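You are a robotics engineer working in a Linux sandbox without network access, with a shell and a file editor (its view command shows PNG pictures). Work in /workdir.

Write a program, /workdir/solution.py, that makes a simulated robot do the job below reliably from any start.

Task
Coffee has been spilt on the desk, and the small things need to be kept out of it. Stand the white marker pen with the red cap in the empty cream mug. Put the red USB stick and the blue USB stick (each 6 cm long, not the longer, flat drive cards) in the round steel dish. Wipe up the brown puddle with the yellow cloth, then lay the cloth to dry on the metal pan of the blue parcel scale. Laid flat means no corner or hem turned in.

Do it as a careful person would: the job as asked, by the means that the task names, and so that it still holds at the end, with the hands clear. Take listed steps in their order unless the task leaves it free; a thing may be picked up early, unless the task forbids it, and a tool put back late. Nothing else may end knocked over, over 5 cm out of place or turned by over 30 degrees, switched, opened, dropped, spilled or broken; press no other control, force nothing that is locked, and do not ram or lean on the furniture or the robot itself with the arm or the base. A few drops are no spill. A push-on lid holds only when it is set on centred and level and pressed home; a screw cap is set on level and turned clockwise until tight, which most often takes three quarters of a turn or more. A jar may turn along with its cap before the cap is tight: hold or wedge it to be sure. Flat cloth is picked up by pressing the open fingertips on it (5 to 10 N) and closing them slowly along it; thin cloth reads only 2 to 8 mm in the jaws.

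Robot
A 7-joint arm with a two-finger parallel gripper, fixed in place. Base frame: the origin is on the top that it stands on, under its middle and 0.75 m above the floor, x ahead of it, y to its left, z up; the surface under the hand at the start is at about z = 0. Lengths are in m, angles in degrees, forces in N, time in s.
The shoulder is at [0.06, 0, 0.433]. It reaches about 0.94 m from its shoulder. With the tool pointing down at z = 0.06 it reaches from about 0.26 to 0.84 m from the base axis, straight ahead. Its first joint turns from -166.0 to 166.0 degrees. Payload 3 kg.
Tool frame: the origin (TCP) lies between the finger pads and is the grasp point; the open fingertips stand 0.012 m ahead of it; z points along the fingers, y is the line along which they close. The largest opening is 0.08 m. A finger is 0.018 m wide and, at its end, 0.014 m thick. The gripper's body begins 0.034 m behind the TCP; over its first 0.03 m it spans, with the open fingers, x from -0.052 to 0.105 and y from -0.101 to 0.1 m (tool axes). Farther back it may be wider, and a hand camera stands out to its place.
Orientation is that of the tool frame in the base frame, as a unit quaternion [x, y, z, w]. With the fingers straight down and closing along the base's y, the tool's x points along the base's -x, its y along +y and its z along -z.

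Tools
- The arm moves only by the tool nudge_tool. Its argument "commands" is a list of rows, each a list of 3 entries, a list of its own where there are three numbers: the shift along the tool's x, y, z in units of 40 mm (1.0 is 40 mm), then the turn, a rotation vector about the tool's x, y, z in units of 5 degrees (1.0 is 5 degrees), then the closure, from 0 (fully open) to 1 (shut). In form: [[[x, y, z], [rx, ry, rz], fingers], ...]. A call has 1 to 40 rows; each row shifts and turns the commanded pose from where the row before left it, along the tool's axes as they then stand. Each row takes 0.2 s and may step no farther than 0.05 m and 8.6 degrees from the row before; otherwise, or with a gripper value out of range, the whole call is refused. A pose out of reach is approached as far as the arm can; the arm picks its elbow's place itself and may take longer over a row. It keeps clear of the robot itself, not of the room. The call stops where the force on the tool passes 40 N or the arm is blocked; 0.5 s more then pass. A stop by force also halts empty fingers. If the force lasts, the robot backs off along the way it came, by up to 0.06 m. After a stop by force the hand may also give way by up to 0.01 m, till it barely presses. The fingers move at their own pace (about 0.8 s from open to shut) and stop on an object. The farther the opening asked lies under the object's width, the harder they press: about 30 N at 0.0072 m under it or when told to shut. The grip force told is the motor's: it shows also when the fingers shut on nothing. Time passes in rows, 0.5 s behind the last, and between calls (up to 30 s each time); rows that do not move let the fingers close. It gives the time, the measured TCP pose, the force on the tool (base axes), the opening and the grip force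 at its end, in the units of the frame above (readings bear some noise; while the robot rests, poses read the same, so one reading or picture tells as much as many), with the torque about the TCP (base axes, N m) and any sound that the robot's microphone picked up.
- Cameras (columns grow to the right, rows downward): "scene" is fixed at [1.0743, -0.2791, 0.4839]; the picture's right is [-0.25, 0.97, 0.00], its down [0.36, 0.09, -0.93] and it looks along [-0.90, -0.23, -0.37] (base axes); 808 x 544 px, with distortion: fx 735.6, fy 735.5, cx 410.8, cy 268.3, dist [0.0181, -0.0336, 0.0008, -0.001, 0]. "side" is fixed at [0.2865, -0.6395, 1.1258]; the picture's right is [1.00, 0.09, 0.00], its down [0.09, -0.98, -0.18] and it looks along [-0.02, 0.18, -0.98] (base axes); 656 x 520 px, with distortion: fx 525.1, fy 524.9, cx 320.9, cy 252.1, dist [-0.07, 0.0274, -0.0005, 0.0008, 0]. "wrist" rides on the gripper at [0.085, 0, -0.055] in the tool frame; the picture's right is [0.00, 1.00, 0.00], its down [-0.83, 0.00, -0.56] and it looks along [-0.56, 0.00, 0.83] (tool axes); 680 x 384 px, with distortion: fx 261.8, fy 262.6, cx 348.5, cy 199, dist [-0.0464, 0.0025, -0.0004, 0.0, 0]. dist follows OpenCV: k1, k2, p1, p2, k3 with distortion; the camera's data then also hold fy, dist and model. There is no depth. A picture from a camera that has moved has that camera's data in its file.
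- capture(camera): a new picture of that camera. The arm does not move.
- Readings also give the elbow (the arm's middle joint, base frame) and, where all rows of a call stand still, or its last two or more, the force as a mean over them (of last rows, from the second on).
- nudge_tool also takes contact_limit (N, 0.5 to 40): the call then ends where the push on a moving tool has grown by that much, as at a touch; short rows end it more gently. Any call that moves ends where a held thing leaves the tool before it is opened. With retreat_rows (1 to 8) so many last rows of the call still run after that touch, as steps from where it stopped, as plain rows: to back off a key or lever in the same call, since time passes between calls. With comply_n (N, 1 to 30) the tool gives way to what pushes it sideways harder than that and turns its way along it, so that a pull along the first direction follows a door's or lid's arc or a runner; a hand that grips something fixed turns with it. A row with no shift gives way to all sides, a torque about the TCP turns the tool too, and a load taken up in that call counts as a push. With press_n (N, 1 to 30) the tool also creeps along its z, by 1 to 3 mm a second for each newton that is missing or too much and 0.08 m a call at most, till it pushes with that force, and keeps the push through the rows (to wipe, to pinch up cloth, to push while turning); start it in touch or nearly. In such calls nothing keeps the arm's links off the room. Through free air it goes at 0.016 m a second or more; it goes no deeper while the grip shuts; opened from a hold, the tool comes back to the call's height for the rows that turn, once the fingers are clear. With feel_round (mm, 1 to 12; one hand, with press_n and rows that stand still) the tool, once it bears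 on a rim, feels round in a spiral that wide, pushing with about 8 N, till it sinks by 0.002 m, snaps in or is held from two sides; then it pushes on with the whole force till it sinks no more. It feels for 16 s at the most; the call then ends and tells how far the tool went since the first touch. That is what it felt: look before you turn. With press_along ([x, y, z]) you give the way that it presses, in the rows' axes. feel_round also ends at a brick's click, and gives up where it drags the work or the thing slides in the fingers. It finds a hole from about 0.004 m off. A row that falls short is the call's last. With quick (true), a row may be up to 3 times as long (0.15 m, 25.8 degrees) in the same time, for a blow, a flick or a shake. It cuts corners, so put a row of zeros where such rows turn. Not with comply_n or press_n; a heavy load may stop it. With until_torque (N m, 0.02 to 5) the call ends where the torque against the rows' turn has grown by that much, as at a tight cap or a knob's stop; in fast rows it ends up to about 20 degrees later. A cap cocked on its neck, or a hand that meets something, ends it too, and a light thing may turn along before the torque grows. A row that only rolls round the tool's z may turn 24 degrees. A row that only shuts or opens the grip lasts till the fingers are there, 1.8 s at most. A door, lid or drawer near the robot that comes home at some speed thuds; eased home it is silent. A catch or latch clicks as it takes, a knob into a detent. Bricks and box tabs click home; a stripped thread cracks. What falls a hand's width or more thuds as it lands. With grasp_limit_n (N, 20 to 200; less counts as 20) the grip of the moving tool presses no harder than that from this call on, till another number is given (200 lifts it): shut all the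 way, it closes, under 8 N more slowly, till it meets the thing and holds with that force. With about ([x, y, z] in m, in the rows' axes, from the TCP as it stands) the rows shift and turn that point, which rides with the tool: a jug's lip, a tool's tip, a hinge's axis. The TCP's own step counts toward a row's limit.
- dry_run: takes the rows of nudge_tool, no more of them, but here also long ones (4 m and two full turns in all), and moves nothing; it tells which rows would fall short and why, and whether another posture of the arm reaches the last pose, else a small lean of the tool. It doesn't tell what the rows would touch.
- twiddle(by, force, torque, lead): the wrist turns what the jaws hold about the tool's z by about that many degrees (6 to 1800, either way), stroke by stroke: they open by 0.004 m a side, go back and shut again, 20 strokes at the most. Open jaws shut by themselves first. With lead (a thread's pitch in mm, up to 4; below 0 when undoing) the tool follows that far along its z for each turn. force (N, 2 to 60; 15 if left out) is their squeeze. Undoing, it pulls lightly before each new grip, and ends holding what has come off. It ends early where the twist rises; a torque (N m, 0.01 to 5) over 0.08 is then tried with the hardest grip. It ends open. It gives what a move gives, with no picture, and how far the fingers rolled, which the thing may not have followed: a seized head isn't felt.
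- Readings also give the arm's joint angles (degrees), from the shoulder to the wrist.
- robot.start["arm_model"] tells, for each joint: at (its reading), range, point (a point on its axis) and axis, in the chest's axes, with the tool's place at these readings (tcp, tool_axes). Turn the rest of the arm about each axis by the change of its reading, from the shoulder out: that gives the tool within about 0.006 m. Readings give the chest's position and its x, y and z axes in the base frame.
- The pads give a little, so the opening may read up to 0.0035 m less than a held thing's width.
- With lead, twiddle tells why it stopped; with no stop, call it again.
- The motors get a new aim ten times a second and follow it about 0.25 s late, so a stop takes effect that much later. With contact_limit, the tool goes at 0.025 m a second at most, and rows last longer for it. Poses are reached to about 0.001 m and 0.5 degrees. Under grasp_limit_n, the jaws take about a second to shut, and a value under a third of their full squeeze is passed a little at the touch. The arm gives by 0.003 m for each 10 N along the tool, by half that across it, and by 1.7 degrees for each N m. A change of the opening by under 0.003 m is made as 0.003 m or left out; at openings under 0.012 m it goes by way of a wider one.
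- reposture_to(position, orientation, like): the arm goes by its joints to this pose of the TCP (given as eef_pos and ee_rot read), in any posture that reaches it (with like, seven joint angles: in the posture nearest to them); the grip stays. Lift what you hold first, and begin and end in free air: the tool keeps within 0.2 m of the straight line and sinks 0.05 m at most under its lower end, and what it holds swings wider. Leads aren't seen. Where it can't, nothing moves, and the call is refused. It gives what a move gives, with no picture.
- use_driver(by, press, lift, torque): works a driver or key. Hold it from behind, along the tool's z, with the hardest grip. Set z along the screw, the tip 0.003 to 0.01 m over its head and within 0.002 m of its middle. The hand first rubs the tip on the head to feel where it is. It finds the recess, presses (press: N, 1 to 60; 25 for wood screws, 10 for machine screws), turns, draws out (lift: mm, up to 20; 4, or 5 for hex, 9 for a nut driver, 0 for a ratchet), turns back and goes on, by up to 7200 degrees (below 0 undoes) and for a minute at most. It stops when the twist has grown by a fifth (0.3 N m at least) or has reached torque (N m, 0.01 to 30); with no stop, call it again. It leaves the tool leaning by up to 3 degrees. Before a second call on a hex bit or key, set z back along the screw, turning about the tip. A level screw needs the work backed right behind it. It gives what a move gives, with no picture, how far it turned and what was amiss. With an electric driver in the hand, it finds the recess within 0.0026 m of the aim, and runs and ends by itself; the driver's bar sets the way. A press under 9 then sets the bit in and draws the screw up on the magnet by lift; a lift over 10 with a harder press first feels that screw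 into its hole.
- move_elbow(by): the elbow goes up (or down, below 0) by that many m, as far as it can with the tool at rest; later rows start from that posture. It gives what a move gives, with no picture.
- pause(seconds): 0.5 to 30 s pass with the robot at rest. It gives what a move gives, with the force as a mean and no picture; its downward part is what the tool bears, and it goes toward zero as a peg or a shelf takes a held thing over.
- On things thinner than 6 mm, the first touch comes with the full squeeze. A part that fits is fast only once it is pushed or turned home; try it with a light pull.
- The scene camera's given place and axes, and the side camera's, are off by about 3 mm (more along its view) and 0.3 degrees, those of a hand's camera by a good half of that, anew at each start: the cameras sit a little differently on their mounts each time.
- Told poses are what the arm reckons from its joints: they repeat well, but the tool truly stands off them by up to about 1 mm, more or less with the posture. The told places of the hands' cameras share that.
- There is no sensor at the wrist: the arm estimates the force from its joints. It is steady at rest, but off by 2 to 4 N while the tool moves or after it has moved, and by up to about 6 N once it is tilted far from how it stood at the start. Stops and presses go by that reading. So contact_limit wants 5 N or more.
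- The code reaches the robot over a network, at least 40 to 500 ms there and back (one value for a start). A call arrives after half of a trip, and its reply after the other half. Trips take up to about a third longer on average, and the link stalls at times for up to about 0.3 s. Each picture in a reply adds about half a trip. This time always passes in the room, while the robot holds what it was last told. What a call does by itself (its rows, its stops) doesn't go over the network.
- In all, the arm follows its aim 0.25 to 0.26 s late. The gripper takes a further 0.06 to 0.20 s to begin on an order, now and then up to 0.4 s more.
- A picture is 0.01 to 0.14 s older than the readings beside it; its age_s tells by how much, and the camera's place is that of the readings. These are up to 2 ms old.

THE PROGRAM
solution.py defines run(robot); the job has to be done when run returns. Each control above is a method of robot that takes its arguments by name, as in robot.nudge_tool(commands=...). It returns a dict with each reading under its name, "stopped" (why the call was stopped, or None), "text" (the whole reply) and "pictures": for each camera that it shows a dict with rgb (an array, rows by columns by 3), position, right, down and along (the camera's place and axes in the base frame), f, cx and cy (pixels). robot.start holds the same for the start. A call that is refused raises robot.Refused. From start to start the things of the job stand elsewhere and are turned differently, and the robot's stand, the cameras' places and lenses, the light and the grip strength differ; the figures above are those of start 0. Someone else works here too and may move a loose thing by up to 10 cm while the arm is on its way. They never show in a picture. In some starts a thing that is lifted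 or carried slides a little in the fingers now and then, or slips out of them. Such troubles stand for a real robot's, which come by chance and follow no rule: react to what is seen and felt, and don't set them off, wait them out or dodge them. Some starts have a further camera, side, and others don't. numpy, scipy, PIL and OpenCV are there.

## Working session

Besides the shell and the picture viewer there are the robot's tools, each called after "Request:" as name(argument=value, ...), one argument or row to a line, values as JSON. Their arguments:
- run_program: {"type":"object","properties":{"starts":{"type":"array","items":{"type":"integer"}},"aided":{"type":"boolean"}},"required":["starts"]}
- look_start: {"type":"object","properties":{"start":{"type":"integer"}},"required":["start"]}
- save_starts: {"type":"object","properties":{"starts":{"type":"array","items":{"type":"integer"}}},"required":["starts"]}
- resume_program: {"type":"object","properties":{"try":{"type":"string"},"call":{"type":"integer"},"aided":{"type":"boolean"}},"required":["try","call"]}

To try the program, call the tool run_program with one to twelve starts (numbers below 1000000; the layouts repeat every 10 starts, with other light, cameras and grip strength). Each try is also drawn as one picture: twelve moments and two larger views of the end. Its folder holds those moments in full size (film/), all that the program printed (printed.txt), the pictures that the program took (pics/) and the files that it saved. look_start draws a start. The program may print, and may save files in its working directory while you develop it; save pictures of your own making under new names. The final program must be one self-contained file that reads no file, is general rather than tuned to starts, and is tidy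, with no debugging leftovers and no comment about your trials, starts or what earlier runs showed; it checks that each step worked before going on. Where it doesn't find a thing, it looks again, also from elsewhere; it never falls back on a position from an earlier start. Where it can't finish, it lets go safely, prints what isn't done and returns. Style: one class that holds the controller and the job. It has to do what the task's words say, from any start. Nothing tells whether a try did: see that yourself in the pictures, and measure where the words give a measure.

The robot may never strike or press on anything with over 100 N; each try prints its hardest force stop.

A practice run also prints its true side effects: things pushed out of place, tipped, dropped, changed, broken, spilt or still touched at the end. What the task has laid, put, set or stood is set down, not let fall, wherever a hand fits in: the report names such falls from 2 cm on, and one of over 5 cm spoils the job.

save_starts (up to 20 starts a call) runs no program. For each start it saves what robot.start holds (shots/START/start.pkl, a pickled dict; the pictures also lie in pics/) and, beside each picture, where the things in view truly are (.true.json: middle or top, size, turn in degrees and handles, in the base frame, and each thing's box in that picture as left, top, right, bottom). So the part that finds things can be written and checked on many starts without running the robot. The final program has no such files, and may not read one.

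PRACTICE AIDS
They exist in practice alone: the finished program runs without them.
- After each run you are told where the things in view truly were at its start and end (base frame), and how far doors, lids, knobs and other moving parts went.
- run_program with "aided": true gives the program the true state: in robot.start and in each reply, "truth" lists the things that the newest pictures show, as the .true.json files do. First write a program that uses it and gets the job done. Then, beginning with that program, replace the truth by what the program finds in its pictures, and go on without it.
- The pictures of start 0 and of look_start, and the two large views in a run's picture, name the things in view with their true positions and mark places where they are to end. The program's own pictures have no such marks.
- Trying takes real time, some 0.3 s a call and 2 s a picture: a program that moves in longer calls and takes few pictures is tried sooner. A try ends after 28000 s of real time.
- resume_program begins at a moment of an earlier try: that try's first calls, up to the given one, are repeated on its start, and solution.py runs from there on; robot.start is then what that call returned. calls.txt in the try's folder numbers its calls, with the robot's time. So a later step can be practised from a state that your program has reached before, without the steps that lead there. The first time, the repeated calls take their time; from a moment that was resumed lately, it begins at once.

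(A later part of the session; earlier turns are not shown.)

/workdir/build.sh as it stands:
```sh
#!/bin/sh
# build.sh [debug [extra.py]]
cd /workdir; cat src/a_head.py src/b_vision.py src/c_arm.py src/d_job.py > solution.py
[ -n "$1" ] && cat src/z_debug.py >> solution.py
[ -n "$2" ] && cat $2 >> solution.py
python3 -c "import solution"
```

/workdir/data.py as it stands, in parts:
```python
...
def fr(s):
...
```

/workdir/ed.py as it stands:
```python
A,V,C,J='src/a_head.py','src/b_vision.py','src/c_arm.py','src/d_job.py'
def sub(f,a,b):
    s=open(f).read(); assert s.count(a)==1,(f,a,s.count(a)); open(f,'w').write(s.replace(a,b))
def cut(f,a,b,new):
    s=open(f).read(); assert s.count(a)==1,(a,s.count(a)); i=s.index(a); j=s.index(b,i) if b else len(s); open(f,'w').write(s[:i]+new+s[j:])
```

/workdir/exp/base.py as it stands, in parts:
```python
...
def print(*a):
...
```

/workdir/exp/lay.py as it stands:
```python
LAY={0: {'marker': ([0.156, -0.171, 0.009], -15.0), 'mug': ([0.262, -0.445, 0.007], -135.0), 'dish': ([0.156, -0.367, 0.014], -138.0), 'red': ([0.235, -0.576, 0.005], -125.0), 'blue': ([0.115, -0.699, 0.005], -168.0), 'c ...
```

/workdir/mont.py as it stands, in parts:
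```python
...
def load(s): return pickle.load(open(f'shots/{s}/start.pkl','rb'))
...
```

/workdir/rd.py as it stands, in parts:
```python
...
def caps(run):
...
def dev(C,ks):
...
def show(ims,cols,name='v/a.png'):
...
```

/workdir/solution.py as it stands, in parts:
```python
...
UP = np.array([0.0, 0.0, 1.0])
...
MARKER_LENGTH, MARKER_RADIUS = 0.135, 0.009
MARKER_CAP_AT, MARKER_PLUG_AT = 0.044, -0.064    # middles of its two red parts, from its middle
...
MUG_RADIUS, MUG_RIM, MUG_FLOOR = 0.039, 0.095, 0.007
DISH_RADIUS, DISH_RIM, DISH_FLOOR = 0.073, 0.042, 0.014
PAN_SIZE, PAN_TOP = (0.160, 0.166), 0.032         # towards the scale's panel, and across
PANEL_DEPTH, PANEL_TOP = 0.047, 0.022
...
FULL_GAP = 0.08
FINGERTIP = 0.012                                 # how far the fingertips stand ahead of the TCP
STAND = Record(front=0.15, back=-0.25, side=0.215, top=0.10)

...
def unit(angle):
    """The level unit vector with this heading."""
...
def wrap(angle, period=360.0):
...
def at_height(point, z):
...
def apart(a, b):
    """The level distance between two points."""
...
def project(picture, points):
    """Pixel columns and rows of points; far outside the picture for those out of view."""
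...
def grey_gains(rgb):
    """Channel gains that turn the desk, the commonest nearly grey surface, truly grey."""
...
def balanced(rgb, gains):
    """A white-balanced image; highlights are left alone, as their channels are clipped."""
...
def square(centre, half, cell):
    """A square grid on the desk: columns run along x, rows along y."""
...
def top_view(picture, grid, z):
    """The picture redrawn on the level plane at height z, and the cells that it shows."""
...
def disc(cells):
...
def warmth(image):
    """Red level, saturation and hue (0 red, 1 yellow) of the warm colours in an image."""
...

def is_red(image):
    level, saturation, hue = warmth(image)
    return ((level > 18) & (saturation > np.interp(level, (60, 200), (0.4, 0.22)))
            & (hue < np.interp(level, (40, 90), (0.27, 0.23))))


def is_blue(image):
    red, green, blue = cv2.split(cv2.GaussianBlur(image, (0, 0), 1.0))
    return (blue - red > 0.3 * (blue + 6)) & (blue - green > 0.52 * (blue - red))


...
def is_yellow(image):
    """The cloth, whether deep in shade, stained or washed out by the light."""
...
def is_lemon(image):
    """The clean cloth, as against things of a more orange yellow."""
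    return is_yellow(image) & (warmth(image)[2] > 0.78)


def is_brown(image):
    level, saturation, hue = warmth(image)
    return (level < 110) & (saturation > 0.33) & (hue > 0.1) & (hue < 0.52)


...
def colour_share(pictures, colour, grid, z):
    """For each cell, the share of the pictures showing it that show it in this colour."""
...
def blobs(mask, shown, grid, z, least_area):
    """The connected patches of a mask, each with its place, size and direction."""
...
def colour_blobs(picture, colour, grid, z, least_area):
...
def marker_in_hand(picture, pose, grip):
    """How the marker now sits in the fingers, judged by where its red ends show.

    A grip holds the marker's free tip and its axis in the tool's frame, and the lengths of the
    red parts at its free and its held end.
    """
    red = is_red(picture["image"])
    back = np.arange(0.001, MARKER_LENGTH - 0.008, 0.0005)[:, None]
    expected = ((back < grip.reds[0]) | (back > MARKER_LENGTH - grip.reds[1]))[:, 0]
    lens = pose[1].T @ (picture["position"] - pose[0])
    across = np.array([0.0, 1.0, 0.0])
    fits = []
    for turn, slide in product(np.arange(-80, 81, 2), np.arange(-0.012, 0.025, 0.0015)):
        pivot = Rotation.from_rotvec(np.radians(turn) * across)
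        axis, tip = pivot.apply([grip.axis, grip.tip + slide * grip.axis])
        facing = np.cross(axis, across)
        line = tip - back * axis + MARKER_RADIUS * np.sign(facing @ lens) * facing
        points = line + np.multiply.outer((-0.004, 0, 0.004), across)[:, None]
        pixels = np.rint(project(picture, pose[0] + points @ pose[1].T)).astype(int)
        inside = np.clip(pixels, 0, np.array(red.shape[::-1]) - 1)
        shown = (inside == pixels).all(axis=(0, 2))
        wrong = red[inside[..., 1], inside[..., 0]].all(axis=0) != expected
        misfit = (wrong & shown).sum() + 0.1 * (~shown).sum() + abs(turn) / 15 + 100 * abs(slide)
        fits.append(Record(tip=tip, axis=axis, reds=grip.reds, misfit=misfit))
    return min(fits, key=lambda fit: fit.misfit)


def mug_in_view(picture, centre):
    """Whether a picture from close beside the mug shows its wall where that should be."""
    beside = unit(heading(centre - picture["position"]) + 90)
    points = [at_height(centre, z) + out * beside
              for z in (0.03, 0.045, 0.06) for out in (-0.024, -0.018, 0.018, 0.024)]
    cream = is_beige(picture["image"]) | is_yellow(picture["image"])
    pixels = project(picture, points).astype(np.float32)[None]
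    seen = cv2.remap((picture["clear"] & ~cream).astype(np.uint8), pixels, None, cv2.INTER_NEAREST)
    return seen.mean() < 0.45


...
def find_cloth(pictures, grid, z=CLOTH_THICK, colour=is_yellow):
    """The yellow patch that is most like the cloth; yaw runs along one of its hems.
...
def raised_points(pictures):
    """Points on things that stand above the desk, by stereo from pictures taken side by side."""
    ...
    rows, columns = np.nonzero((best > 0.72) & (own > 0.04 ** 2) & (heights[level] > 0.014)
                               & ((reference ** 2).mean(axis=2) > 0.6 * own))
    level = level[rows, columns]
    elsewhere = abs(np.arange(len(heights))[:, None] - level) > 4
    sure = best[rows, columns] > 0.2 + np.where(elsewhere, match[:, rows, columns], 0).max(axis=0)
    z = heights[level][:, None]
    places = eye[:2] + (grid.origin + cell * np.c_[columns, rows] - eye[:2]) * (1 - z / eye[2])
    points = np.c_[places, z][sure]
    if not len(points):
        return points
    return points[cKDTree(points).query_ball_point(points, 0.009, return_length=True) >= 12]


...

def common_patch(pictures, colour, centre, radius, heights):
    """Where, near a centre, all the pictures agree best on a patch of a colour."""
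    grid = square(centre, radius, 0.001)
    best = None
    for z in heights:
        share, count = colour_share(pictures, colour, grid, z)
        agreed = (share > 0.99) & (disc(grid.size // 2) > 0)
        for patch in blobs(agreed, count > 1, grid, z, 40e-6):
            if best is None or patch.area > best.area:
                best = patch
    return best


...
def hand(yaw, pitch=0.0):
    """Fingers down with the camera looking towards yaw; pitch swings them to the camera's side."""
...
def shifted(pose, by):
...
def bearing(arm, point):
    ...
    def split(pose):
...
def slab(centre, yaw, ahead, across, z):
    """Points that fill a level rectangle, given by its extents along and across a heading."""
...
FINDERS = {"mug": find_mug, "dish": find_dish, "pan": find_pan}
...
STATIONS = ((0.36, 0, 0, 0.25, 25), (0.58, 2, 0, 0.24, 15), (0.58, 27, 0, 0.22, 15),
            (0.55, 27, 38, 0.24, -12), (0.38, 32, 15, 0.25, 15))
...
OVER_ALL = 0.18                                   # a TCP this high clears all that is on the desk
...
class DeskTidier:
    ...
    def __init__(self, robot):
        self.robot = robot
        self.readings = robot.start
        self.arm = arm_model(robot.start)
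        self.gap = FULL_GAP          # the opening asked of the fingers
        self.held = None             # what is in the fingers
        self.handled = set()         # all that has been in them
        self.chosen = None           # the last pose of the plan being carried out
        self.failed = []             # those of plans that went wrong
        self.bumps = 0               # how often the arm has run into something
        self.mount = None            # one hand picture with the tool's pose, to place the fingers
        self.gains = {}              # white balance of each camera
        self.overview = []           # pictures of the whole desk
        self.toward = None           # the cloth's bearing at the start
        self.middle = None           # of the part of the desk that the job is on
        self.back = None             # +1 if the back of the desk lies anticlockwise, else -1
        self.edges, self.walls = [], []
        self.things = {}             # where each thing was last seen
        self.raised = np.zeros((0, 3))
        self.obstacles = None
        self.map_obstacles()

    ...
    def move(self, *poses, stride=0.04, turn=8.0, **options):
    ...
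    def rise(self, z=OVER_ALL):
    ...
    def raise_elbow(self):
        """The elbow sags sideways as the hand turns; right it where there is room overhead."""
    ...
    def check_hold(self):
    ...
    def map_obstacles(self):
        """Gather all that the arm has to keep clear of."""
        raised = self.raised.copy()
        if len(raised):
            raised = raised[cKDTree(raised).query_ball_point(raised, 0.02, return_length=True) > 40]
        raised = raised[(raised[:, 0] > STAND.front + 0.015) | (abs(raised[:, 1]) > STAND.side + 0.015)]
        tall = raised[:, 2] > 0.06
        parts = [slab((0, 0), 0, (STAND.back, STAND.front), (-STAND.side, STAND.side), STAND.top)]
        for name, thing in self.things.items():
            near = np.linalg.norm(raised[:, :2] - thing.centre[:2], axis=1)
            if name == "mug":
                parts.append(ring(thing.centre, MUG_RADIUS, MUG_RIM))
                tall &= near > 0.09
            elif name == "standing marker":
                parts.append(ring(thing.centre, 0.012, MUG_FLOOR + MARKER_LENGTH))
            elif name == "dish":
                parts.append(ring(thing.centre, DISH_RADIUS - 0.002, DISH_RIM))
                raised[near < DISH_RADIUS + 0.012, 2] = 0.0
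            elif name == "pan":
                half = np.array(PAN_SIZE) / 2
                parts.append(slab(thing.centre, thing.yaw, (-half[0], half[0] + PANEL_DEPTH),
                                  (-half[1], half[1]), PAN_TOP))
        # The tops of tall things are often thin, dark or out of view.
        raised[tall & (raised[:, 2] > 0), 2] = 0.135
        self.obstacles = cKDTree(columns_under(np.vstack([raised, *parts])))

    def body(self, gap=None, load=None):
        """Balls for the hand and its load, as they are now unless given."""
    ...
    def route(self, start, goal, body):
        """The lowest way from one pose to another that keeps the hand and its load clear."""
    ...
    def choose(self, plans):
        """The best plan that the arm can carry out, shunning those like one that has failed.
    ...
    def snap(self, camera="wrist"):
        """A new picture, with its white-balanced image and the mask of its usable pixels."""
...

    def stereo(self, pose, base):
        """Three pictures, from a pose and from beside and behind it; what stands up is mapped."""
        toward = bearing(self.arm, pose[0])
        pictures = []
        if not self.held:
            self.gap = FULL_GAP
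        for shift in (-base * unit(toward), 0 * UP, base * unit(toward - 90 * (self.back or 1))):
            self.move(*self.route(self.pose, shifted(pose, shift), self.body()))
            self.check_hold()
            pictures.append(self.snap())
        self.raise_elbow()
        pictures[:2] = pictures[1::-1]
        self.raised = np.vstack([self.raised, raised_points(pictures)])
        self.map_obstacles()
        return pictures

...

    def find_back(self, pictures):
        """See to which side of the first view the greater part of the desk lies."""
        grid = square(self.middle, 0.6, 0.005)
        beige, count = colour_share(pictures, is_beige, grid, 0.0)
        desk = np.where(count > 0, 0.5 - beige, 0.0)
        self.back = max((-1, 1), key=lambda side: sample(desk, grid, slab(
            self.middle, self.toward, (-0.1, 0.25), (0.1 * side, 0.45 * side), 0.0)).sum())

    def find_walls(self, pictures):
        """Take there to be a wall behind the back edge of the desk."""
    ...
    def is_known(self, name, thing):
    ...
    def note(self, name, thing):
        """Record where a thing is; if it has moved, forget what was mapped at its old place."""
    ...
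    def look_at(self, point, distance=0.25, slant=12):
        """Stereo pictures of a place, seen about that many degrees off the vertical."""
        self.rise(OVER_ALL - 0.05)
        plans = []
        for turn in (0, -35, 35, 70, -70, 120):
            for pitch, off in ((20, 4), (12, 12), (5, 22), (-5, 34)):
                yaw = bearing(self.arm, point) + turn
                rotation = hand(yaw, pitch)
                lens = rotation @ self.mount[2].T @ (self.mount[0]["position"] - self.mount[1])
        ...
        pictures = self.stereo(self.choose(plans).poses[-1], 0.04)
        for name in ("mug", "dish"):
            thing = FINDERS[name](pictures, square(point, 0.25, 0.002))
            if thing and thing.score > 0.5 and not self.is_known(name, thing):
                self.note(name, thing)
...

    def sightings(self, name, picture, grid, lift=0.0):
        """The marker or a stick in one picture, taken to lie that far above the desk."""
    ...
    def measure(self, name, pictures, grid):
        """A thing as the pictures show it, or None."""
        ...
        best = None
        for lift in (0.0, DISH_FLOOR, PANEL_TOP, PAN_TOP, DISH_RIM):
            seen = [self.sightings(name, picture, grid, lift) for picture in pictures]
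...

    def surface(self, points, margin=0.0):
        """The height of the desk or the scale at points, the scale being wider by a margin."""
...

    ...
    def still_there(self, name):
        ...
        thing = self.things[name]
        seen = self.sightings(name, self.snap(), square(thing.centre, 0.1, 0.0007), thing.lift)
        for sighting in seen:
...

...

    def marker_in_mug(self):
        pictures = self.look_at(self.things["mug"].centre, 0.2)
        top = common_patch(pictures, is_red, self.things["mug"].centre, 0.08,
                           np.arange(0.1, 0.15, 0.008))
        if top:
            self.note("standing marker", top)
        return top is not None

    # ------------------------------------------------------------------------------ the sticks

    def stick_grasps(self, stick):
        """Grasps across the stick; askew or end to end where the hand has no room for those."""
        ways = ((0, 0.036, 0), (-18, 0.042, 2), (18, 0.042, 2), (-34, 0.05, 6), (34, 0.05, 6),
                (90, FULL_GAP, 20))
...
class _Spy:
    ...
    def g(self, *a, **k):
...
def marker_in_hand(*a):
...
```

View /workdir/v/a.png

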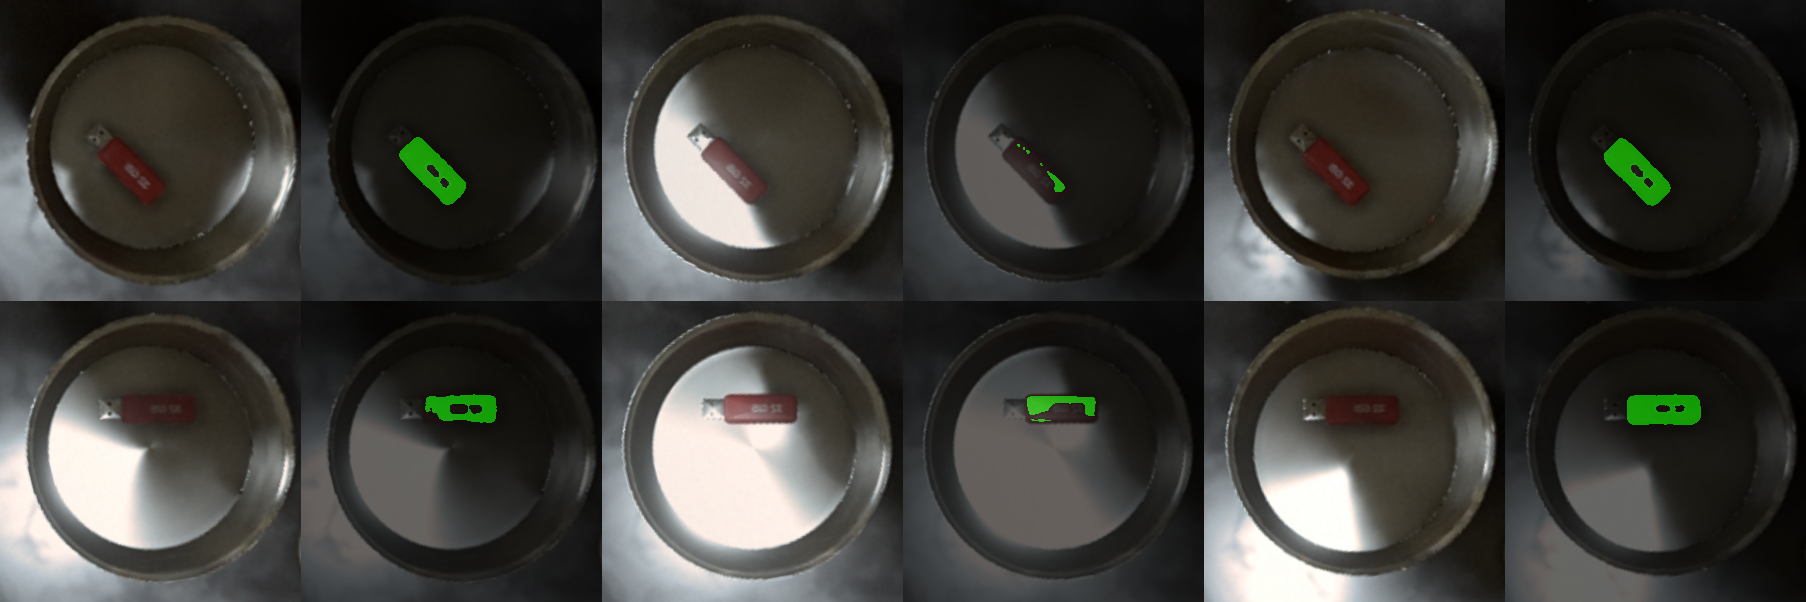

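```bash
cd /workdir && python3 - <<'E'
import solution as S
from rd import *
C=caps('008_start7')
for n,pt in ((121,(122,155)),(121,(150,190)),(200,(130,115)),(200,(185,117)),(119,(112,150))):
    p=dev(C,[i for i,c in enumerate(C) if c['n']==n])[0]; c=np.array([.332,.106,.042]); g=S.square(c,.09,.0006)
    im,sh=S.top_view(p,g,.023); print(im[pt[1],pt[0]].round(),[round(float(x[pt[1],pt[0]]),2) for x in S.warmth(im)])
E
cat t1.py; cat tv.py | head -60
```

```text
[106.  71.  70.] [105.83, 0.32, 0.01]
[90. 57. 56.] [89.67, 0.36, 0.03]
[164. 120. 121.] [164.88, 0.25, -0.03]
[96. 62. 61.] [93.93, 0.35, 0.03]
[73. 28. 25.] [73.17, 0.62, 0.06]
import pickle,numpy as np,cv2
import solution as S
from data import LAY
for s in range(20):
    st=pickle.load(open(f'shots/{s}/start.pkl','rb')); out=[]
    for cam in ('scene','wrist'):
        p=dict(st['pictures'][cam]); p['image']=S.balanced(p['rgb'],S.grey_gains([p])); p['clear']=np.ones(p['rgb'].shape[:2],bool)
        c=S.find_cloth([p],S.square((0.06,0),0.85,0.004),colour=S.is_lemon)
        out.append('-' if c is None else 'err %.3f mis %.3f'%(S.apart(c.centre,LAY[s%10]['cloth'][0]),c.misfit))
    print(s,out)
from rd import *
import time
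for run,ns,in (('006_start8',(157,160,163)),('006_start1',(55,57,60))):
    C=caps(run)
    for p in dev(C,[k for k,c in enumerate(C) if c['n'] in ns]):
        g=S.Record(tip=np.array([.094,0,.068]),axis=np.array([.848,0,.53]),reds=(S.MARKER_PLUG,S.MARKER_CAP)); t0=time.time()
        f=S.marker_in_hand(p,p['pose'],g); t=[t for t in p['truth'] if t['name']=='marker pen'][0]
        print(run,f.tip.round(4),f.axis.round(3),round(f.misfit,1),'mid',(f.tip-.0675*f.axis).round(4),'true',(p['pose'][1].T@(t['centre']-p['pose'][0])).round(4),round(time.time()-t0,2),S.mug_in_view(p,np.array(LAY[int(run[-1])]['mug'][0])))
import time
from data import *
exec(open('src/a_head.py').read()+open('src/b_vision.py').read())
def prep(P):
    g=grey_gains(P[:6])
    for p in P:
        for k in('position','right','down','along'): p[k]=np.array(p[k])
        p['image']=p['rgb']*g; p['clear']=~finger_mask(p,*p['pose']) if 'pose' in p else np.ones(p['rgb'].shape[:2],bool)
    return P
def err(t,T,per=360):
    if t is None: return 'NONE'
    return '%.1f/%s/%s'%(1000*apart(t.centre,T[0]),'%d'%wrap(t.yaw-T[1],per) if hasattr(t,'yaw') else '','%.2f'%t.score if hasattr(t,'score') else '%.3f'%t.misfit if hasattr(t,'misfit') else '')
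if __name__=='__main__':
  for s in SS:
    P=prep(pics(s)); L=LAY[s%10]; t=time.time(); S=P[1:12:3]+P[2:12:6]+P[3:12:6]; G=square(w(s,[.45,-.25,0]),0.55,0.0025)
    pan=(L['pan'][0],L['pan'][1]-90)
    o=['mug',err(find_mug(S,G),L['mug']),err(find_mug([P[17]],square(L['mug'][0],.16,.001)),L['mug']),'dish',err(find_dish(S,G),L['dish']),err(find_dish([P[16]],square(L['dish'][0],.2,.001)),L['dish']),'pan',err(find_pan(S,G),pan),err(find_pan([P[21]],square(pan[0],.2,.0015)),pan)]
    for n,f,per in(('marker',lambda p,g:find_markers(p,g),360),('red',lambda p,g:find_sticks(p,is_red,g),180),('blue',lambda p,g:find_sticks(p,is_blue,g),180)):
        al=[m for p in S for m in f(p,G)]; A=agree(al); c=f(P[IDX[n]],square(L[n][0],.18,.001))
        o+=['\n    ' if n=='marker' else '',n,len(al),[err(a,L[n],per) for a in A],[err(a,L[n],per) for a in c]]
    c=find_cloth(S,G); c2=find_cloth([P[19]],square(c.centre,.2,.001)); st=find_stains(S,G,1e-4)
    print(s,*o,'\n     cloth %.1f %.2f %.1f %.2f'%(1000*apart(c.centre,L['cloth'][0]),c.spread,1000*apart(c2.centre,L['cloth'][0]),c2.spread),'stain',[(round(1000*apart(x.centre,w(s,[.735,-.093,0]))),round(x.area*1e4)) for x in st[:4]],'t%.0f'%(time.time()-t))
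```

Request:
save_starts(
  starts=[100,101,102,103,104,105,106,107,108,109,110,111,112,113,114,115,116,117,118,119],
)

```text
shots/100: start.pkl, pics/000_scene.true.json, pics/000_wrist.true.json, pics/000_side.true.json
shots/101: start.pkl, pics/000_scene.true.json, pics/000_wrist.true.json, pics/000_side.true.json
shots/102: start.pkl, pics/000_scene.true.json, pics/000_wrist.true.json, pics/000_side.true.json
shots/103: start.pkl, pics/000_scene.true.json, pics/000_wrist.true.json, pics/000_side.true.json
shots/104: start.pkl, pics/000_scene.true.json, pics/000_wrist.true.json, pics/000_side.true.json
shots/105: start.pkl, pics/000_scene.true.json, pics/000_wrist.true.json, pics/000_side.true.json
shots/106: start.pkl, pics/000_scene.true.json, pics/000_wrist.true.json, pics/000_side.true.json
shots/107: start.pkl, pics/000_scene.true.json, pics/000_wrist.true.json, pics/000_side.true.json
shots/108: start.pkl, pics/000_scene.true.json, pics/000_wrist.true.json, pics/000_side.true.json
shots/109: start.pkl, pics/000_scene.true.json, pics/000_wrist.true.json, pics/000_side.true.json
shots/110: start.pkl, pics/000_scene.true.json, pics/000_wrist.true.json, pics/000_side.true.json
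shots/111: start.pkl, pics/000_scene.true.json, pics/000_wrist.true.json, pics/000_side.true.json
shots/112: start.pkl, pics/000_scene.true.json, pics/000_wrist.true.json, pics/000_side.true.json
shots/113: start.pkl, pics/000_scene.true.json, pics/000_wrist.true.json, pics/000_side.true.json
shots/114: start.pkl, pics/000_scene.true.json, pics/000_wrist.true.json, pics/000_side.true.json
shots/115: start.pkl, pics/000_scene.true.json, pics/000_wrist.true.json, pics/000_side.true.json
shots/116: start.pkl, pics/000_scene.true.json, pics/000_wrist.true.json, pics/000_side.true.json
shots/117: start.pkl, pics/000_scene.true.json, pics/000_wrist.true.json, pics/000_side.true.json
shots/118: start.pkl, pics/000_scene.true.json, pics/000_wrist.true.json, pics/000_side.true.json
shots/119: start.pkl, pics/000_scene.true.json, pics/000_wrist.true.json, pics/000_side.true.json
```

Request:
save_starts(
  starts=[120,121,122,123,124,125,126,127,128,129,130,131,132,133,134,135,136,137,138,139],
)

```text
shots/120: start.pkl, pics/000_scene.true.json, pics/000_wrist.true.json, pics/000_side.true.json
shots/121: start.pkl, pics/000_scene.true.json, pics/000_wrist.true.json, pics/000_side.true.json
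shots/122: start.pkl, pics/000_scene.true.json, pics/000_wrist.true.json, pics/000_side.true.json
shots/123: start.pkl, pics/000_scene.true.json, pics/000_wrist.true.json, pics/000_side.true.json
shots/124: start.pkl, pics/000_scene.true.json, pics/000_wrist.true.json, pics/000_side.true.json
shots/125: start.pkl, pics/000_scene.true.json, pics/000_wrist.true.json, pics/000_side.true.json
shots/126: start.pkl, pics/000_scene.true.json, pics/000_wrist.true.json, pics/000_side.true.json
shots/127: start.pkl, pics/000_scene.true.json, pics/000_wrist.true.json, pics/000_side.true.json
shots/128: start.pkl, pics/000_scene.true.json, pics/000_wrist.true.json, pics/000_side.true.json
shots/129: start.pkl, pics/000_scene.true.json, pics/000_wrist.true.json, pics/000_side.true.json
shots/130: start.pkl, pics/000_scene.true.json, pics/000_wrist.true.json, pics/000_side.true.json
shots/131: start.pkl, pics/000_scene.true.json, pics/000_wrist.true.json, pics/000_side.true.json
shots/132: start.pkl, pics/000_scene.true.json, pics/000_wrist.true.json, pics/000_side.true.json
shots/133: start.pkl, pics/000_scene.true.json, pics/000_wrist.true.json, pics/000_side.true.json
shots/134: start.pkl, pics/000_scene.true.json, pics/000_wrist.true.json, pics/000_side.true.json
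shots/135: start.pkl, pics/000_scene.true.json, pics/000_wrist.true.json, pics/000_side.true.json
shots/136: start.pkl, pics/000_scene.true.json, pics/000_wrist.true.json, pics/000_side.true.json
shots/137: start.pkl, pics/000_scene.true.json, pics/000_wrist.true.json, pics/000_side.true.json
shots/138: start.pkl, pics/000_scene.true.json, pics/000_wrist.true.json, pics/000_side.true.json
shots/139: start.pkl, pics/000_scene.true.json, pics/000_wrist.true.json, pics/000_side.true.json
```

Request:
save_starts(
  starts=[140,141,142,143,144,145,146,147,148,149,150,151,152,153,154,155,156,157,158,159],
)

```text
shots/140: start.pkl, pics/000_scene.true.json, pics/000_wrist.true.json, pics/000_side.true.json
shots/141: start.pkl, pics/000_scene.true.json, pics/000_wrist.true.json, pics/000_side.true.json
shots/142: start.pkl, pics/000_scene.true.json, pics/000_wrist.true.json, pics/000_side.true.json
shots/143: start.pkl, pics/000_scene.true.json, pics/000_wrist.true.json, pics/000_side.true.json
shots/144: start.pkl, pics/000_scene.true.json, pics/000_wrist.true.json, pics/000_side.true.json
shots/145: start.pkl, pics/000_scene.true.json, pics/000_wrist.true.json, pics/000_side.true.json
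shots/146: start.pkl, pics/000_scene.true.json, pics/000_wrist.true.json, pics/000_side.true.json
shots/147: start.pkl, pics/000_scene.true.json, pics/000_wrist.true.json, pics/000_side.true.json
shots/148: start.pkl, pics/000_scene.true.json, pics/000_wrist.true.json, pics/000_side.true.json
shots/149: start.pkl, pics/000_scene.true.json, pics/000_wrist.true.json, pics/000_side.true.json
shots/150: start.pkl, pics/000_scene.true.json, pics/000_wrist.true.json, pics/000_side.true.json
shots/151: start.pkl, pics/000_scene.true.json, pics/000_wrist.true.json, pics/000_side.true.json
shots/152: start.pkl, pics/000_scene.true.json, pics/000_wrist.true.json, pics/000_side.true.json
shots/153: start.pkl, pics/000_scene.true.json, pics/000_wrist.true.json, pics/000_side.true.json
shots/154: start.pkl, pics/000_scene.true.json, pics/000_wrist.true.json, pics/000_side.true.json
shots/155: start.pkl, pics/000_scene.true.json, pics/000_wrist.true.json, pics/000_side.true.json
shots/156: start.pkl, pics/000_scene.true.json, pics/000_wrist.true.json, pics/000_side.true.json
shots/157: start.pkl, pics/000_scene.true.json, pics/000_wrist.true.json, pics/000_side.true.json
shots/158: start.pkl, pics/000_scene.true.json, pics/000_wrist.true.json, pics/000_side.true.json
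shots/159: start.pkl, pics/000_scene.true.json, pics/000_wrist.true.json, pics/000_side.true.json
```

```bash
cd /workdir && cat > t1.py <<'E'
import pickle,numpy as np,cv2,glob,sys
import solution as S
from data import LAY,fr
for s in sorted(int(d.split('/')[1]) for d in glob.glob('shots/*')):
    st=pickle.load(open(f'shots/{s}/start.pkl','rb')); out=[]; bad=False; T=np.array(LAY[s%10]['cloth'][0])
    for cam in ('scene','wrist'):
        p=dict(st['pictures'][cam]); g=S.grey_gains(p['rgb']); p['image']=S.balanced(p['rgb'],g); p['clear']=np.ones(p['rgb'].shape[:2],bool)
        c=S.find_cloth([p],S.square((0.06,0),0.85,0.004),colour=S.is_lemon)
        out.append('-' if c is None else 'err %.3f mis %.3f'%(S.apart(c.centre,T),c.misfit))
        if (c is None or c.misfit>.05) and cam=='scene' or c and S.apart(c.centre,T)>.07:
            bad=True; im,sh=S.top_view(p,S.square(T,.06,.004),.004); m=np.median(im[sh],0) if sh.any() else np.zeros(3); out+=['vis %.1f'%sh.mean(),m.round().tolist(),np.round(g.astype(float),2).tolist(),'sat %.2f hue %.2f'%((m[0]-m[2])/(m[0]+6),(m[1]-m[2])/max(m[0]-m[2],1))]
    W,o=fr(s%10)
    if bad or s<10: print(s,(W.T@(st['eef_pos']-o)).round(2),*out)
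E
python3 t1.py
```

```text
0 [ 0.43 -0.11  0.27] err 0.004 mis 0.008 err 0.003 mis 0.003
1 [ 0.26 -0.36  0.34] err 0.006 mis 0.011 err 0.026 mis 0.046
2 [ 0.27 -0.35  0.31] err 0.002 mis 0.008 err 0.009 mis 0.045
3 [ 0.16 -0.35  0.32] err 0.011 mis 0.006 err 0.023 mis 0.049
4 [ 0.43 -0.07  0.28] err 0.028 mis 0.049 err 0.003 mis 0.007
5 [ 0.42 -0.27  0.3 ] err 0.006 mis 0.009 err 0.004 mis 0.013
6 [ 0.5  -0.    0.37] err 0.019 mis 0.082 vis 1.0 [200.0, 182.0, 105.0] [0.95, 1.0, 1.05] sat 0.46 hue 0.81 err 0.002 mis 0.008
7 [ 0.25 -0.33  0.35] err 0.004 mis 0.014 err 0.002 mis 0.007
8 [ 0.41 -0.36  0.31] err 0.005 mis 0.010 err 0.003 mis 0.007
9 [ 0.41 -0.32  0.35] err 0.009 mis 0.008 err 0.001 mis 0.008
11 [ 0.13 -0.33  0.34] - vis 1.0 [236.0, 227.0, 170.0] [0.91, 1.02, 1.09] sat 0.27 hue 0.87 err 0.044 mis 0.126
106 [ 0.27 -0.36  0.36] err 0.031 mis 0.069 vis 1.0 [235.0, 226.0, 156.0] [0.91, 1.01, 1.09] sat 0.33 hue 0.89 err 0.003 mis 0.012
114 [ 0.41 -0.22  0.29] - vis 1.0 [194.0, 186.0, 110.0] [0.95, 1.01, 1.04] sat 0.42 hue 0.90 err 0.000 mis 0.011
127 [ 0.56 -0.06  0.34] err 0.027 mis 0.120 vis 1.0 [198.0, 186.0, 112.0] [0.94, 0.96, 1.12] sat 0.42 hue 0.85 err 0.002 mis 0.010
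129 [ 0.47 -0.12  0.33] - vis 1.0 [255.0, 213.0, 113.0] [0.86, 1.05, 1.13] sat 0.55 hue 0.71 err 0.005 mis 0.009
145 [0.39 0.07 0.34] - vis 1.0 [218.0, 229.0, 191.0] [0.95, 0.98, 1.07] sat 0.12 hue 1.38 err 0.005 mis 0.009
157 [ 0.41 -0.2   0.35] err 0.035 mis 0.092 vis 1.0 [222.0, 228.0, 181.0] [0.96, 1.01, 1.04] sat 0.18 hue 1.15 err 0.004 mis 0.008
159 [0.55 0.03 0.32] err 0.032 mis 0.077 vis 1.0 [182.0, 169.0, 104.0] [0.92, 0.99, 1.1] sat 0.41 hue 0.84 err 0.002 mis 0.009
```

```bash
cd /workdir && cat > /tmp/e.py <<'E'
from ed import *
sub(A,'STAND = Record(front=0.15, back=-0.25, side=0.215, top=0.10)','STAND = Record(x=(-0.25, 0.145), y=(-0.125, 0.21), top=0.10)')
cut(V,'def is_red(image):','def is_blue','''def is_red(image):
    """Red plastic, whether in shade or paled by glare."""
    level, saturation, hue = warmth(image)
    deep = ((level > 18) & (saturation > np.interp(level, (60, 200), (0.4, 0.22)))
            & (hue < np.interp(level, (40, 90), (0.27, 0.23))))
    pale = (level > 60) & (saturation > np.interp(level, (60, 200), (0.27, 0.16))) & (hue < 0.12)
    return deep | pale


''')
cut(V,'''    return is_yellow(image) & (warmth(image)[2] > 0.78)''','''

def is_brown''','''    level, saturation, hue = warmth(image)
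    pale = (level > 150) & (saturation > np.interp(level, (170, 250), (0.35, 0.18))) & (hue > 0.82)
    return pale | (is_yellow(image) & (hue > 0.78))
''')
cut(V,'''    red = is_red(picture["image"])
    back = np''','def mug_in_view','''    # Points in the plane midway between the fingers are written as z + x i, counted from the lens.
    flat = np.array([1j, 0, 1])
    lens = (picture["position"] - pose[0]) @ pose[1] @ flat
    sights = np.radians(np.arange(-75, 5, 0.2))
    ends = lens + 0.1 * np.exp(1j * sights)
    points = np.array([np.c_[ends.imag, np.full(len(ends), y), ends.real] for y in (-0.003, 0, 0.003)])
    pixels = project(picture, pose[0] + points @ pose[1].T).astype(np.float32)
    seen = cv2.remap(1 + is_red(picture["image"]).astype(np.uint8), pixels, None, cv2.INTER_NEAREST)
    shown, red = (seen > 0).all(axis=0), (seen == 2).all(axis=0)
    fits = []
    for turn, slide in product(np.arange(-80, 81, 2), np.arange(-0.018, 0.025, 0.0015)):
        axis, tip = np.array([grip.axis, grip.tip + slide * grip.axis]) @ flat * np.exp(
            1j * np.radians(turn))
        facing = 1j * axis * MARKER_RADIUS * np.sign(((lens - tip) / axis).imag)
        expected = np.zeros(len(sights), bool)
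        for end, inward in ((tip, -grip.reds[0]), (tip - MARKER_LENGTH * axis, grip.reds[1])):
            bounds = np.angle(end - lens + np.array([0.8 * facing, -0.8 * facing, facing + inward * axis]))
            expected |= (sights > bounds.min()) & (sights < bounds.max())
        fits.append(Record(tip=np.array([tip.imag, 0, tip.real]), reds=grip.reds,
                           axis=np.array([axis.imag, 0, axis.real]),
                           misfit=(shown & (red != expected)).sum() + abs(turn) / 6 + 300 * abs(slide)))
    return min(fits, key=lambda fit: fit.misfit)


''')
cut(V,'def common_patch',None,'''def common_patch(pictures, colour, centre, radius, heights):
    """Where, near a centre, the pictures agree best on a patch of a colour."""
    grid = square(centre, radius, 0.001)
    patches = []
    for z in heights:
        share, count = colour_share(pictures, colour, grid, z)
        patches += blobs((share > 0.6) & (disc(grid.size // 2) > 0), count > 1, grid, z, 40e-6)
    return max(patches, key=lambda patch: patch.area / (pictures[0]["position"] - patch.centre)[2] ** 2,
               default=None)
''')
sub(V,'''    if not len(points):
        return points
    return points[cKDTree(points).query_ball_point(points, 0.009, return_length=True) >= 12]
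''','''    for radius, least in ((0.009, 12), (0.02, 30)):
        if len(points):
            points = points[cKDTree(points).query_ball_point(points, radius, return_length=True) >= least]
    return np.unique(np.rint(points / 0.003), axis=0) * 0.003
''')
cut(J,'''        raised = self.raised.copy()''','''        for name, thing in self.things.items():
            near''','''        lows, highs = np.transpose([STAND.x, STAND.y])
        places = self.raised[:, :2]
        raised = self.raised[((places < lows - 0.015) | (places > highs + 0.015)).any(axis=1)]
        tall = raised[:, 2] > 0.06
        parts = [slab((0, 0), 0, STAND.x, STAND.y, STAND.top)]
''')
cut(J,'    def stereo(self, pose, base):','    def find_back','''    def view_plan(self, pose, base, cost):
        """A plan to take three pictures: from before or behind a pose, from it and from beside it."""
        toward = bearing(self.arm, pose[0])
        inward = -1 if apart(pose[0], self.arm.shoulder) < 0.3 else 1
        poses = [shifted(pose, -inward * base * unit(toward)), pose,
                 shifted(pose, base * unit(toward - 90 * (self.back or 1)))]
        return Record(cost=cost, poses=poses, tight=[(pose, self.body())])

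    def stereo(self, plans):
        """The pictures of the best of the plans for a view; what stands up in them is mapped."""
        pictures = []
        if not self.held:
            self.gap = FULL_GAP
        for pose in self.choose(plans).poses:
            self.move(*self.route(self.pose, pose, self.body()))
            self.check_hold()
            pictures.append(self.snap())
        self.raise_elbow()
        pictures[:2] = pictures[1::-1]
        self.raised = np.vstack([self.raised, raised_points(pictures)])
        self.map_obstacles()
        return pictures

    def get_bearings(self):
        """See in which direction the cloth lies, keeping the arm drawn in until that is known."""
        position = self.pose[0]
        facing = bearing(self.arm, position)
        poses = [None] + [(position, hand(facing + turn)) for turn in (0, 60, -60)]
        poses += [(at_height(self.arm.shoulder, 0.34) + 0.27 * unit(facing + swing), hand(facing + swing))
                  for swing in (0, 40, 0, -40, 0)]
        self.panorama, seen = [], []
        for pose in poses:
            if pose:
                self.move(pose)
            for camera in ("wrist",) if pose else self.robot.start["pictures"]:
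                self.panorama.append(self.snap(camera))
                seen.append(find_cloth(self.panorama[-1:], square(self.arm.shoulder, 0.85, 0.004),
                                       colour=is_lemon))
            cloth = min(filter(None, seen), key=lambda each: each.misfit, default=None)
            if cloth and cloth.misfit < 0.03 + 0.01 * len(seen):
                self.toward = bearing(self.arm, cloth.centre)
                self.middle = self.arm.shoulder + 0.4 * unit(self.toward)
                return
        raise RuntimeError("the cloth is nowhere to be seen")

    def survey(self, stations=STATIONS):
        """Look the desk over, and note its edges and the large things on it."""
        if self.toward is None:
            self.get_bearings()
        self.rise()
        pictures = []
        for reach, swing, turn, z, pitch in stations:
            plans = []
            for less, down in product((0, 8, 16), (0, 0.03)):
                toward = self.toward + (swing - less) * (self.back or 0)
                pose = (at_height(self.arm.shoulder, z - down) + reach * unit(toward),
                        hand(toward + turn * (self.back or 0), pitch))
                plans.append(self.view_plan(pose, 0.05, less / 2 + 60 * down))
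            pictures += self.stereo(plans)[1:]
            self.overview = pictures
            if self.back is None:
                self.find_back(pictures + self.panorama)
            if not self.things:
                self.find_walls(pictures + self.panorama)
        for name in ("mug", "dish", "pan"):
            thing = self.measure(name, pictures, square(self.middle, 0.7, 0.0025))
            if thing and not self.is_known(name, thing):
                self.note(name, thing)

''')
sub(J,'''        self.overview = []           # pictures of the whole desk
''','''        self.panorama = []           # first pictures of the room
        self.overview = []           # pictures of the whole desk
''')
cut(J,'''        for turn in (0, -35, 35, 70, -70, 120):''','''        for name in ("mug", "dish"):
            thing = FINDERS''','''        for turn, (pitch, off) in product((0, -35, 35, 70, -70, 120), (
                (32, -18), (27, -8), (20, 4), (12, 12), (5, 22), (-5, 34))):
            yaw = bearing(self.arm, point) + turn
            rotation = hand(yaw, pitch)
            lens = rotation @ self.mount[2].T @ (self.mount[0]["position"] - self.mount[1])
            height = max(distance, OVER_ALL + lens[2] - point[2])
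            eye = point + height * (UP - np.tan(np.radians(off)) * unit(yaw))
            plans.append(self.view_plan((eye - lens, rotation), 0.04,
                                        abs(turn) / 50 + abs(off - slant) / 12))
        pictures = self.stereo(plans)
''')
cut(J,'''        for lift in (0.0, DISH_FLOOR, PANEL_TOP, PAN_TOP, DISH_RIM):''','    def surface','''        for lift in (0.0, DISH_FLOOR, PANEL_TOP, PAN_TOP, DISH_RIM, MUG_RIM):
            seen = [self.sightings(name, picture, grid, lift) for picture in pictures]
            for one, other in combinations(seen, 2):
                for a, b in product(one, other):
                    slip = apart(a.centre, b.centre)
                    misfit = 3 * slip + (a.misfit + b.misfit) / 2 + 0.003 * (lift > 0)
                    if (a.whole and b.whole and slip < 0.004 and lift in self.rests_at(a.centre)
                            and (best is None or misfit < best.misfit)):
                        best = Record(centre=(a.centre + b.centre) / 2, yaw=a.yaw, lift=lift,
                                      misfit=misfit)
        return best if best and best.misfit < (0.03 if name == "marker" else 0.016) else None

    def rests_at(self, place):
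        """The heights at which a small thing might lie at a place."""
        heights = [float(self.surface(place, margin)) for margin in (-0.008, 0.0)]
        for name, radius, tops in (("dish", DISH_RADIUS, (DISH_FLOOR, PAN_TOP, DISH_RIM)),
                                   ("mug", MUG_RADIUS, (MUG_RIM,))):
            if name in self.things and apart(place, self.things[name].centre) < radius:
                return tops
        return heights

''')
cut(J,'''        seen = self.sightings(name, self.snap(), square(thing.centre, 0.1''','''        self.chosen = None
        raise RuntimeError(f"the {name} is not where''','''        picture, grid = self.snap(), square(thing.centre, 0.1, 0.0007)
        seen = self.sightings(name, picture, grid, thing.lift)
        for sighting in seen:
            if (apart(sighting.centre, thing.centre) < 0.01
                    and abs(wrap(sighting.yaw - thing.yaw, 180)) < 8):
                return at_height(sighting.centre - thing.centre, 0.0) * sighting.whole
        if name == "marker" and not seen:
            # Seen end on, the barrel hides the plug.
            cap = thing.centre + MARKER_CAP_AT * unit(thing.yaw)
            for red in colour_blobs(picture, is_red, grid, cap[2], 400e-6):
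                if apart(red.centre, cap) < 0.012:
                    return (red.centre - cap) @ unit(thing.yaw + 90) * unit(thing.yaw + 90)
''')
cut(J,'    def marker_in_mug(self):','    # ------------------------------------------------------------------------------ the sticks','''    def marker_in_mug(self):
        """Whether a red end stands out of the mug, and the marker does not lie across its rim."""
        pictures = self.look_at(self.things["mug"].centre, 0.2)
        centre = self.things["mug"].centre
        top = common_patch(pictures, is_red, centre, 0.062, np.arange(0.1, 0.15, 0.008))
        lying = self.measure("marker", pictures, square(centre, 0.2, 0.0012))
        if lying:
            self.note("marker", lying)
        elif top:
            self.note("standing marker", top)
        return top is not None and lying is None

''')
E
python3 - < /tmp/e.py; ./build.sh debug; python3 t1.py | tail -n +11
cat > t4.py <<'E'
# in-hand test over all captures with the marker held
import solution as S,sys,re,time
from rd import *
for d in sorted(sum([glob.glob('runs/'+a) for a in sys.argv[1:]],[])):
    C=caps(d[5:]); G={}; g=None
    for l in open(d+'/log.txt'):
        m=re.match(r'\s+#(\d+) cap',l)
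        if m: n=int(m.group(1))
        if '>> pick marker' in l:
            g=[np.array(eval(x))/1000 for x in re.findall(r'(?:tip|axis|grasp)=<?(\[.*?\])',l)]
            T=[t for c in C if c['n']<=n for t in c['truth'] if t['name']=='marker pen'][-1]; capheld=(g[0]-T['centre'])@S.unit(T['yaw'])>0
        if '= in_hand' in l: G[n]=(g,capheld)
    for n,(g,ch) in G.items():
        p=dev(C,[k for k,c in enumerate(C) if c['n']==n])[0]; t=[t for t in p['truth'] if t['name']=='marker pen'][0]; out=[]
        for turn,slide in ((0,0),(15,0),(-15,0),(0,.008),(-35,0)):
            R=Rot.from_rotvec([0,np.radians(turn),0])
            f=S.marker_in_hand(p,p['pose'],S.Record(tip=R.apply(g[1]+slide*g[2]),axis=R.apply(g[2]),reds=(S.MARKER_PLUG,S.MARKER_CAP)[::1 if ch else -1]))
            out.append('%s %.0f'%((1000*(f.tip-.0675*f.axis-p['pose'][1].T@(t['centre']-p['pose'][0])))[::2].round().astype(int),f.misfit))
        print(d[5:],n,'cap held' if ch else 'plug held',g[2],*out,sep=' | ')
E
python3 t4.py '008*'
```

```text
129 [ 0.47 -0.12  0.33] - vis 1.0 [255.0, 213.0, 113.0] [0.86, 1.05, 1.13] sat 0.55 hue 0.71 err 0.005 mis 0.009
145 [0.39 0.07 0.34] - vis 1.0 [218.0, 229.0, 191.0] [0.95, 0.98, 1.07] sat 0.12 hue 1.38 err 0.004 mis 0.006
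157 [ 0.41 -0.2   0.35] err 0.035 mis 0.092 vis 1.0 [222.0, 228.0, 181.0] [0.96, 1.01, 1.04] sat 0.18 hue 1.15 err 0.004 mis 0.008
008_start2 | 61 | plug held | [0.848 0.    0.53 ] | [-2  9] 7 | [-2  8] 7 | [-2  8] 4 | [-2  9] 7 | [-2  8] 8
008_start2 | 64 | plug held | [0.848 0.    0.53 ] | [-1  8] 10 | [0 8] 11 | [0 8] 9 | [0 7] 9 | [0 8] 12
008_start3 | 61 | plug held | [0.848 0.    0.53 ] | [-11  15] 26 | [-11  15] 31 | [-11  15] 26 | [-11  16] 26 | [-11  15] 27
008_start3 | 64 | plug held | [0.848 0.    0.53 ] | [-1  6] 6 | [ 2 -4] 9 | [-1  6] 8 | [0 4] 6 | [-1  6] 11
008_start5 | 61 | plug held | [0.927 0.    0.375] | [-1  1] 14 | [-3  6] 16 | [-3  6] 13 | [-1  2] 13 | [-3  6] 16
008_start5 | 64 | plug held | [0.927 0.    0.375] | [0 3] 13 | [-1  4] 16 | [-2  5] 14 | [-3  8] 12 | [-2  5] 17
008_start7 | 61 | cap held | [0.848 0.    0.53 ] | [ 5 -7] 4 | [ 4 -5] 3 | [ 4 -5] 6 | [ 2 -5] 6 | [ 4 -5] 9
008_start9 | 149 | cap held | [0.848 0.    0.53 ] | [ 5 -4] 1 | [ 5 -5] 1 | [ 5 -5] 4 | [ 5 -4] 7 | [ 5 -5] 7
```

```bash
cd /workdir && python3 - <<'E'
import solution as S
from rd import *
ims=[]
for r,n in (('008_start2',61),('008_start3',61),('008_start5',61),('008_start7',61),('008_start9',149),('008_start3',64)):
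    C=caps(r); p=dev(C,[k for k,c in enumerate(C) if c['n']==n])[0]; t=[t for t in p['truth'] if t['name']=='marker pen'][0]
    P,R=p['pose']; print(r,n,{k:v for k,v in t.items() if k not in('name',)},'mid',(R.T@(t['centre']-P)).round(4),'lens',(R.T@(p['position']-P)).round(4))
    im=p['image'][:,230:470].copy(); m=S.is_red(p['image'])[:,230:470]; ims+=[im,im*.5+m[...,None]*np.array([0,120,0])]
show(ims,6)
E
grep -h "in_hand\|pick marker" runs/008_start{2,3,5,7}/log.txt | cut -c1-150
```

```text
008_start2 61 {'centre': [0.372, 0.331, 0.187], 'size': [0.135, 0.02, 0.018], 'yaw': 87.0, 'tilt': 82, 'foot_top_z': [0.119, 0.256]} mid [0.0364 0.0002 0.0324] lens [ 0.0859  0.0003 -0.0546]
008_start3 61 {'centre': [0.353, 0.313, 0.185], 'size': [0.135, 0.02, 0.018], 'yaw': 80.0, 'tilt': 82, 'foot_top_z': [0.117, 0.253]} mid [0.037  0.0021 0.033 ] lens [ 0.0861  0.0003 -0.0549]
008_start5 61 {'centre': [0.567, 0.236, 0.18], 'size': [0.135, 0.02, 0.018], 'yaw': 40.0, 'tilt': 76, 'foot_top_z': [0.112, 0.248]} mid [0.0446 0.0003 0.0263] lens [ 0.0856 -0.0002 -0.0548]
008_start7 61 {'centre': [0.468, 0.281, 0.187], 'size': [0.135, 0.02, 0.018], 'yaw': -122.0, 'tilt': 82, 'foot_top_z': [0.119, 0.256]} mid [ 0.0368 -0.0002  0.0324] lens [ 0.0853  0.0006 -0.0538]
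008_start9 149 {'centre': [0.607, -0.183, 0.188], 'size': [0.135, 0.02, 0.018], 'yaw': -178.0, 'tilt': 82, 'foot_top_z': [0.12, 0.256]} mid [ 0.036  -0.0003  0.0307] lens [ 0.0851  0.0009 -0.0545]
008_start3 64 {'centre': [0.453, 0.191, 0.213], 'size': [0.135, 0.02, 0.018], 'yaw': 41.0, 'tilt': 54, 'foot_top_z': [0.153, 0.273]} mid [0.0374 0.0014 0.033 ] lens [ 0.0859 -0.0004 -0.0545]
>> pick marker {grasp=<[210,329,16] y-213 t31> gap=0.042 pitch=32 cost=1.635 grip={tip=[94,0,68] axis=[848,0,530]}}
  = in_hand {tip=[84,0,86] axis=[743,0,669] misfit=2.117}
  = in_hand {tip=[86,0,82] axis=[766,0,643] misfit=0.2833}
>> pick marker {grasp=<[216,314,16] y68 t31> gap=0.042 pitch=32 cost=1.408 grip={tip=[94,0,68] axis=[848,0,530]}}
  = in_hand {tip=[63,0,123] axis=[500,0,866] misfit=7.117}
  = in_hand {tip=[63,0,123] axis=[500,0,866] misfit=1}
>> pick marker {grasp=<[314,184,16] y8 t22> gap=0.042 pitch=22 cost=7.46 grip={tip=[103,0,49] axis=[927,0,375]}}
  = in_hand {tip=[95,0,78] axis=[809,0,588] misfit=3.433}
  = in_hand {tip=[92,0,86] axis=[766,0,643] misfit=1.367}
>> pick marker {grasp=<[279,338,16] y-230 t31> gap=0.042 pitch=32 cost=0.7387 grip={tip=[94,0,68] axis=[848,0,530]}}
  = in_hand {tip=[93,0,67] axis=[848,0,530] misfit=1.25}
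```

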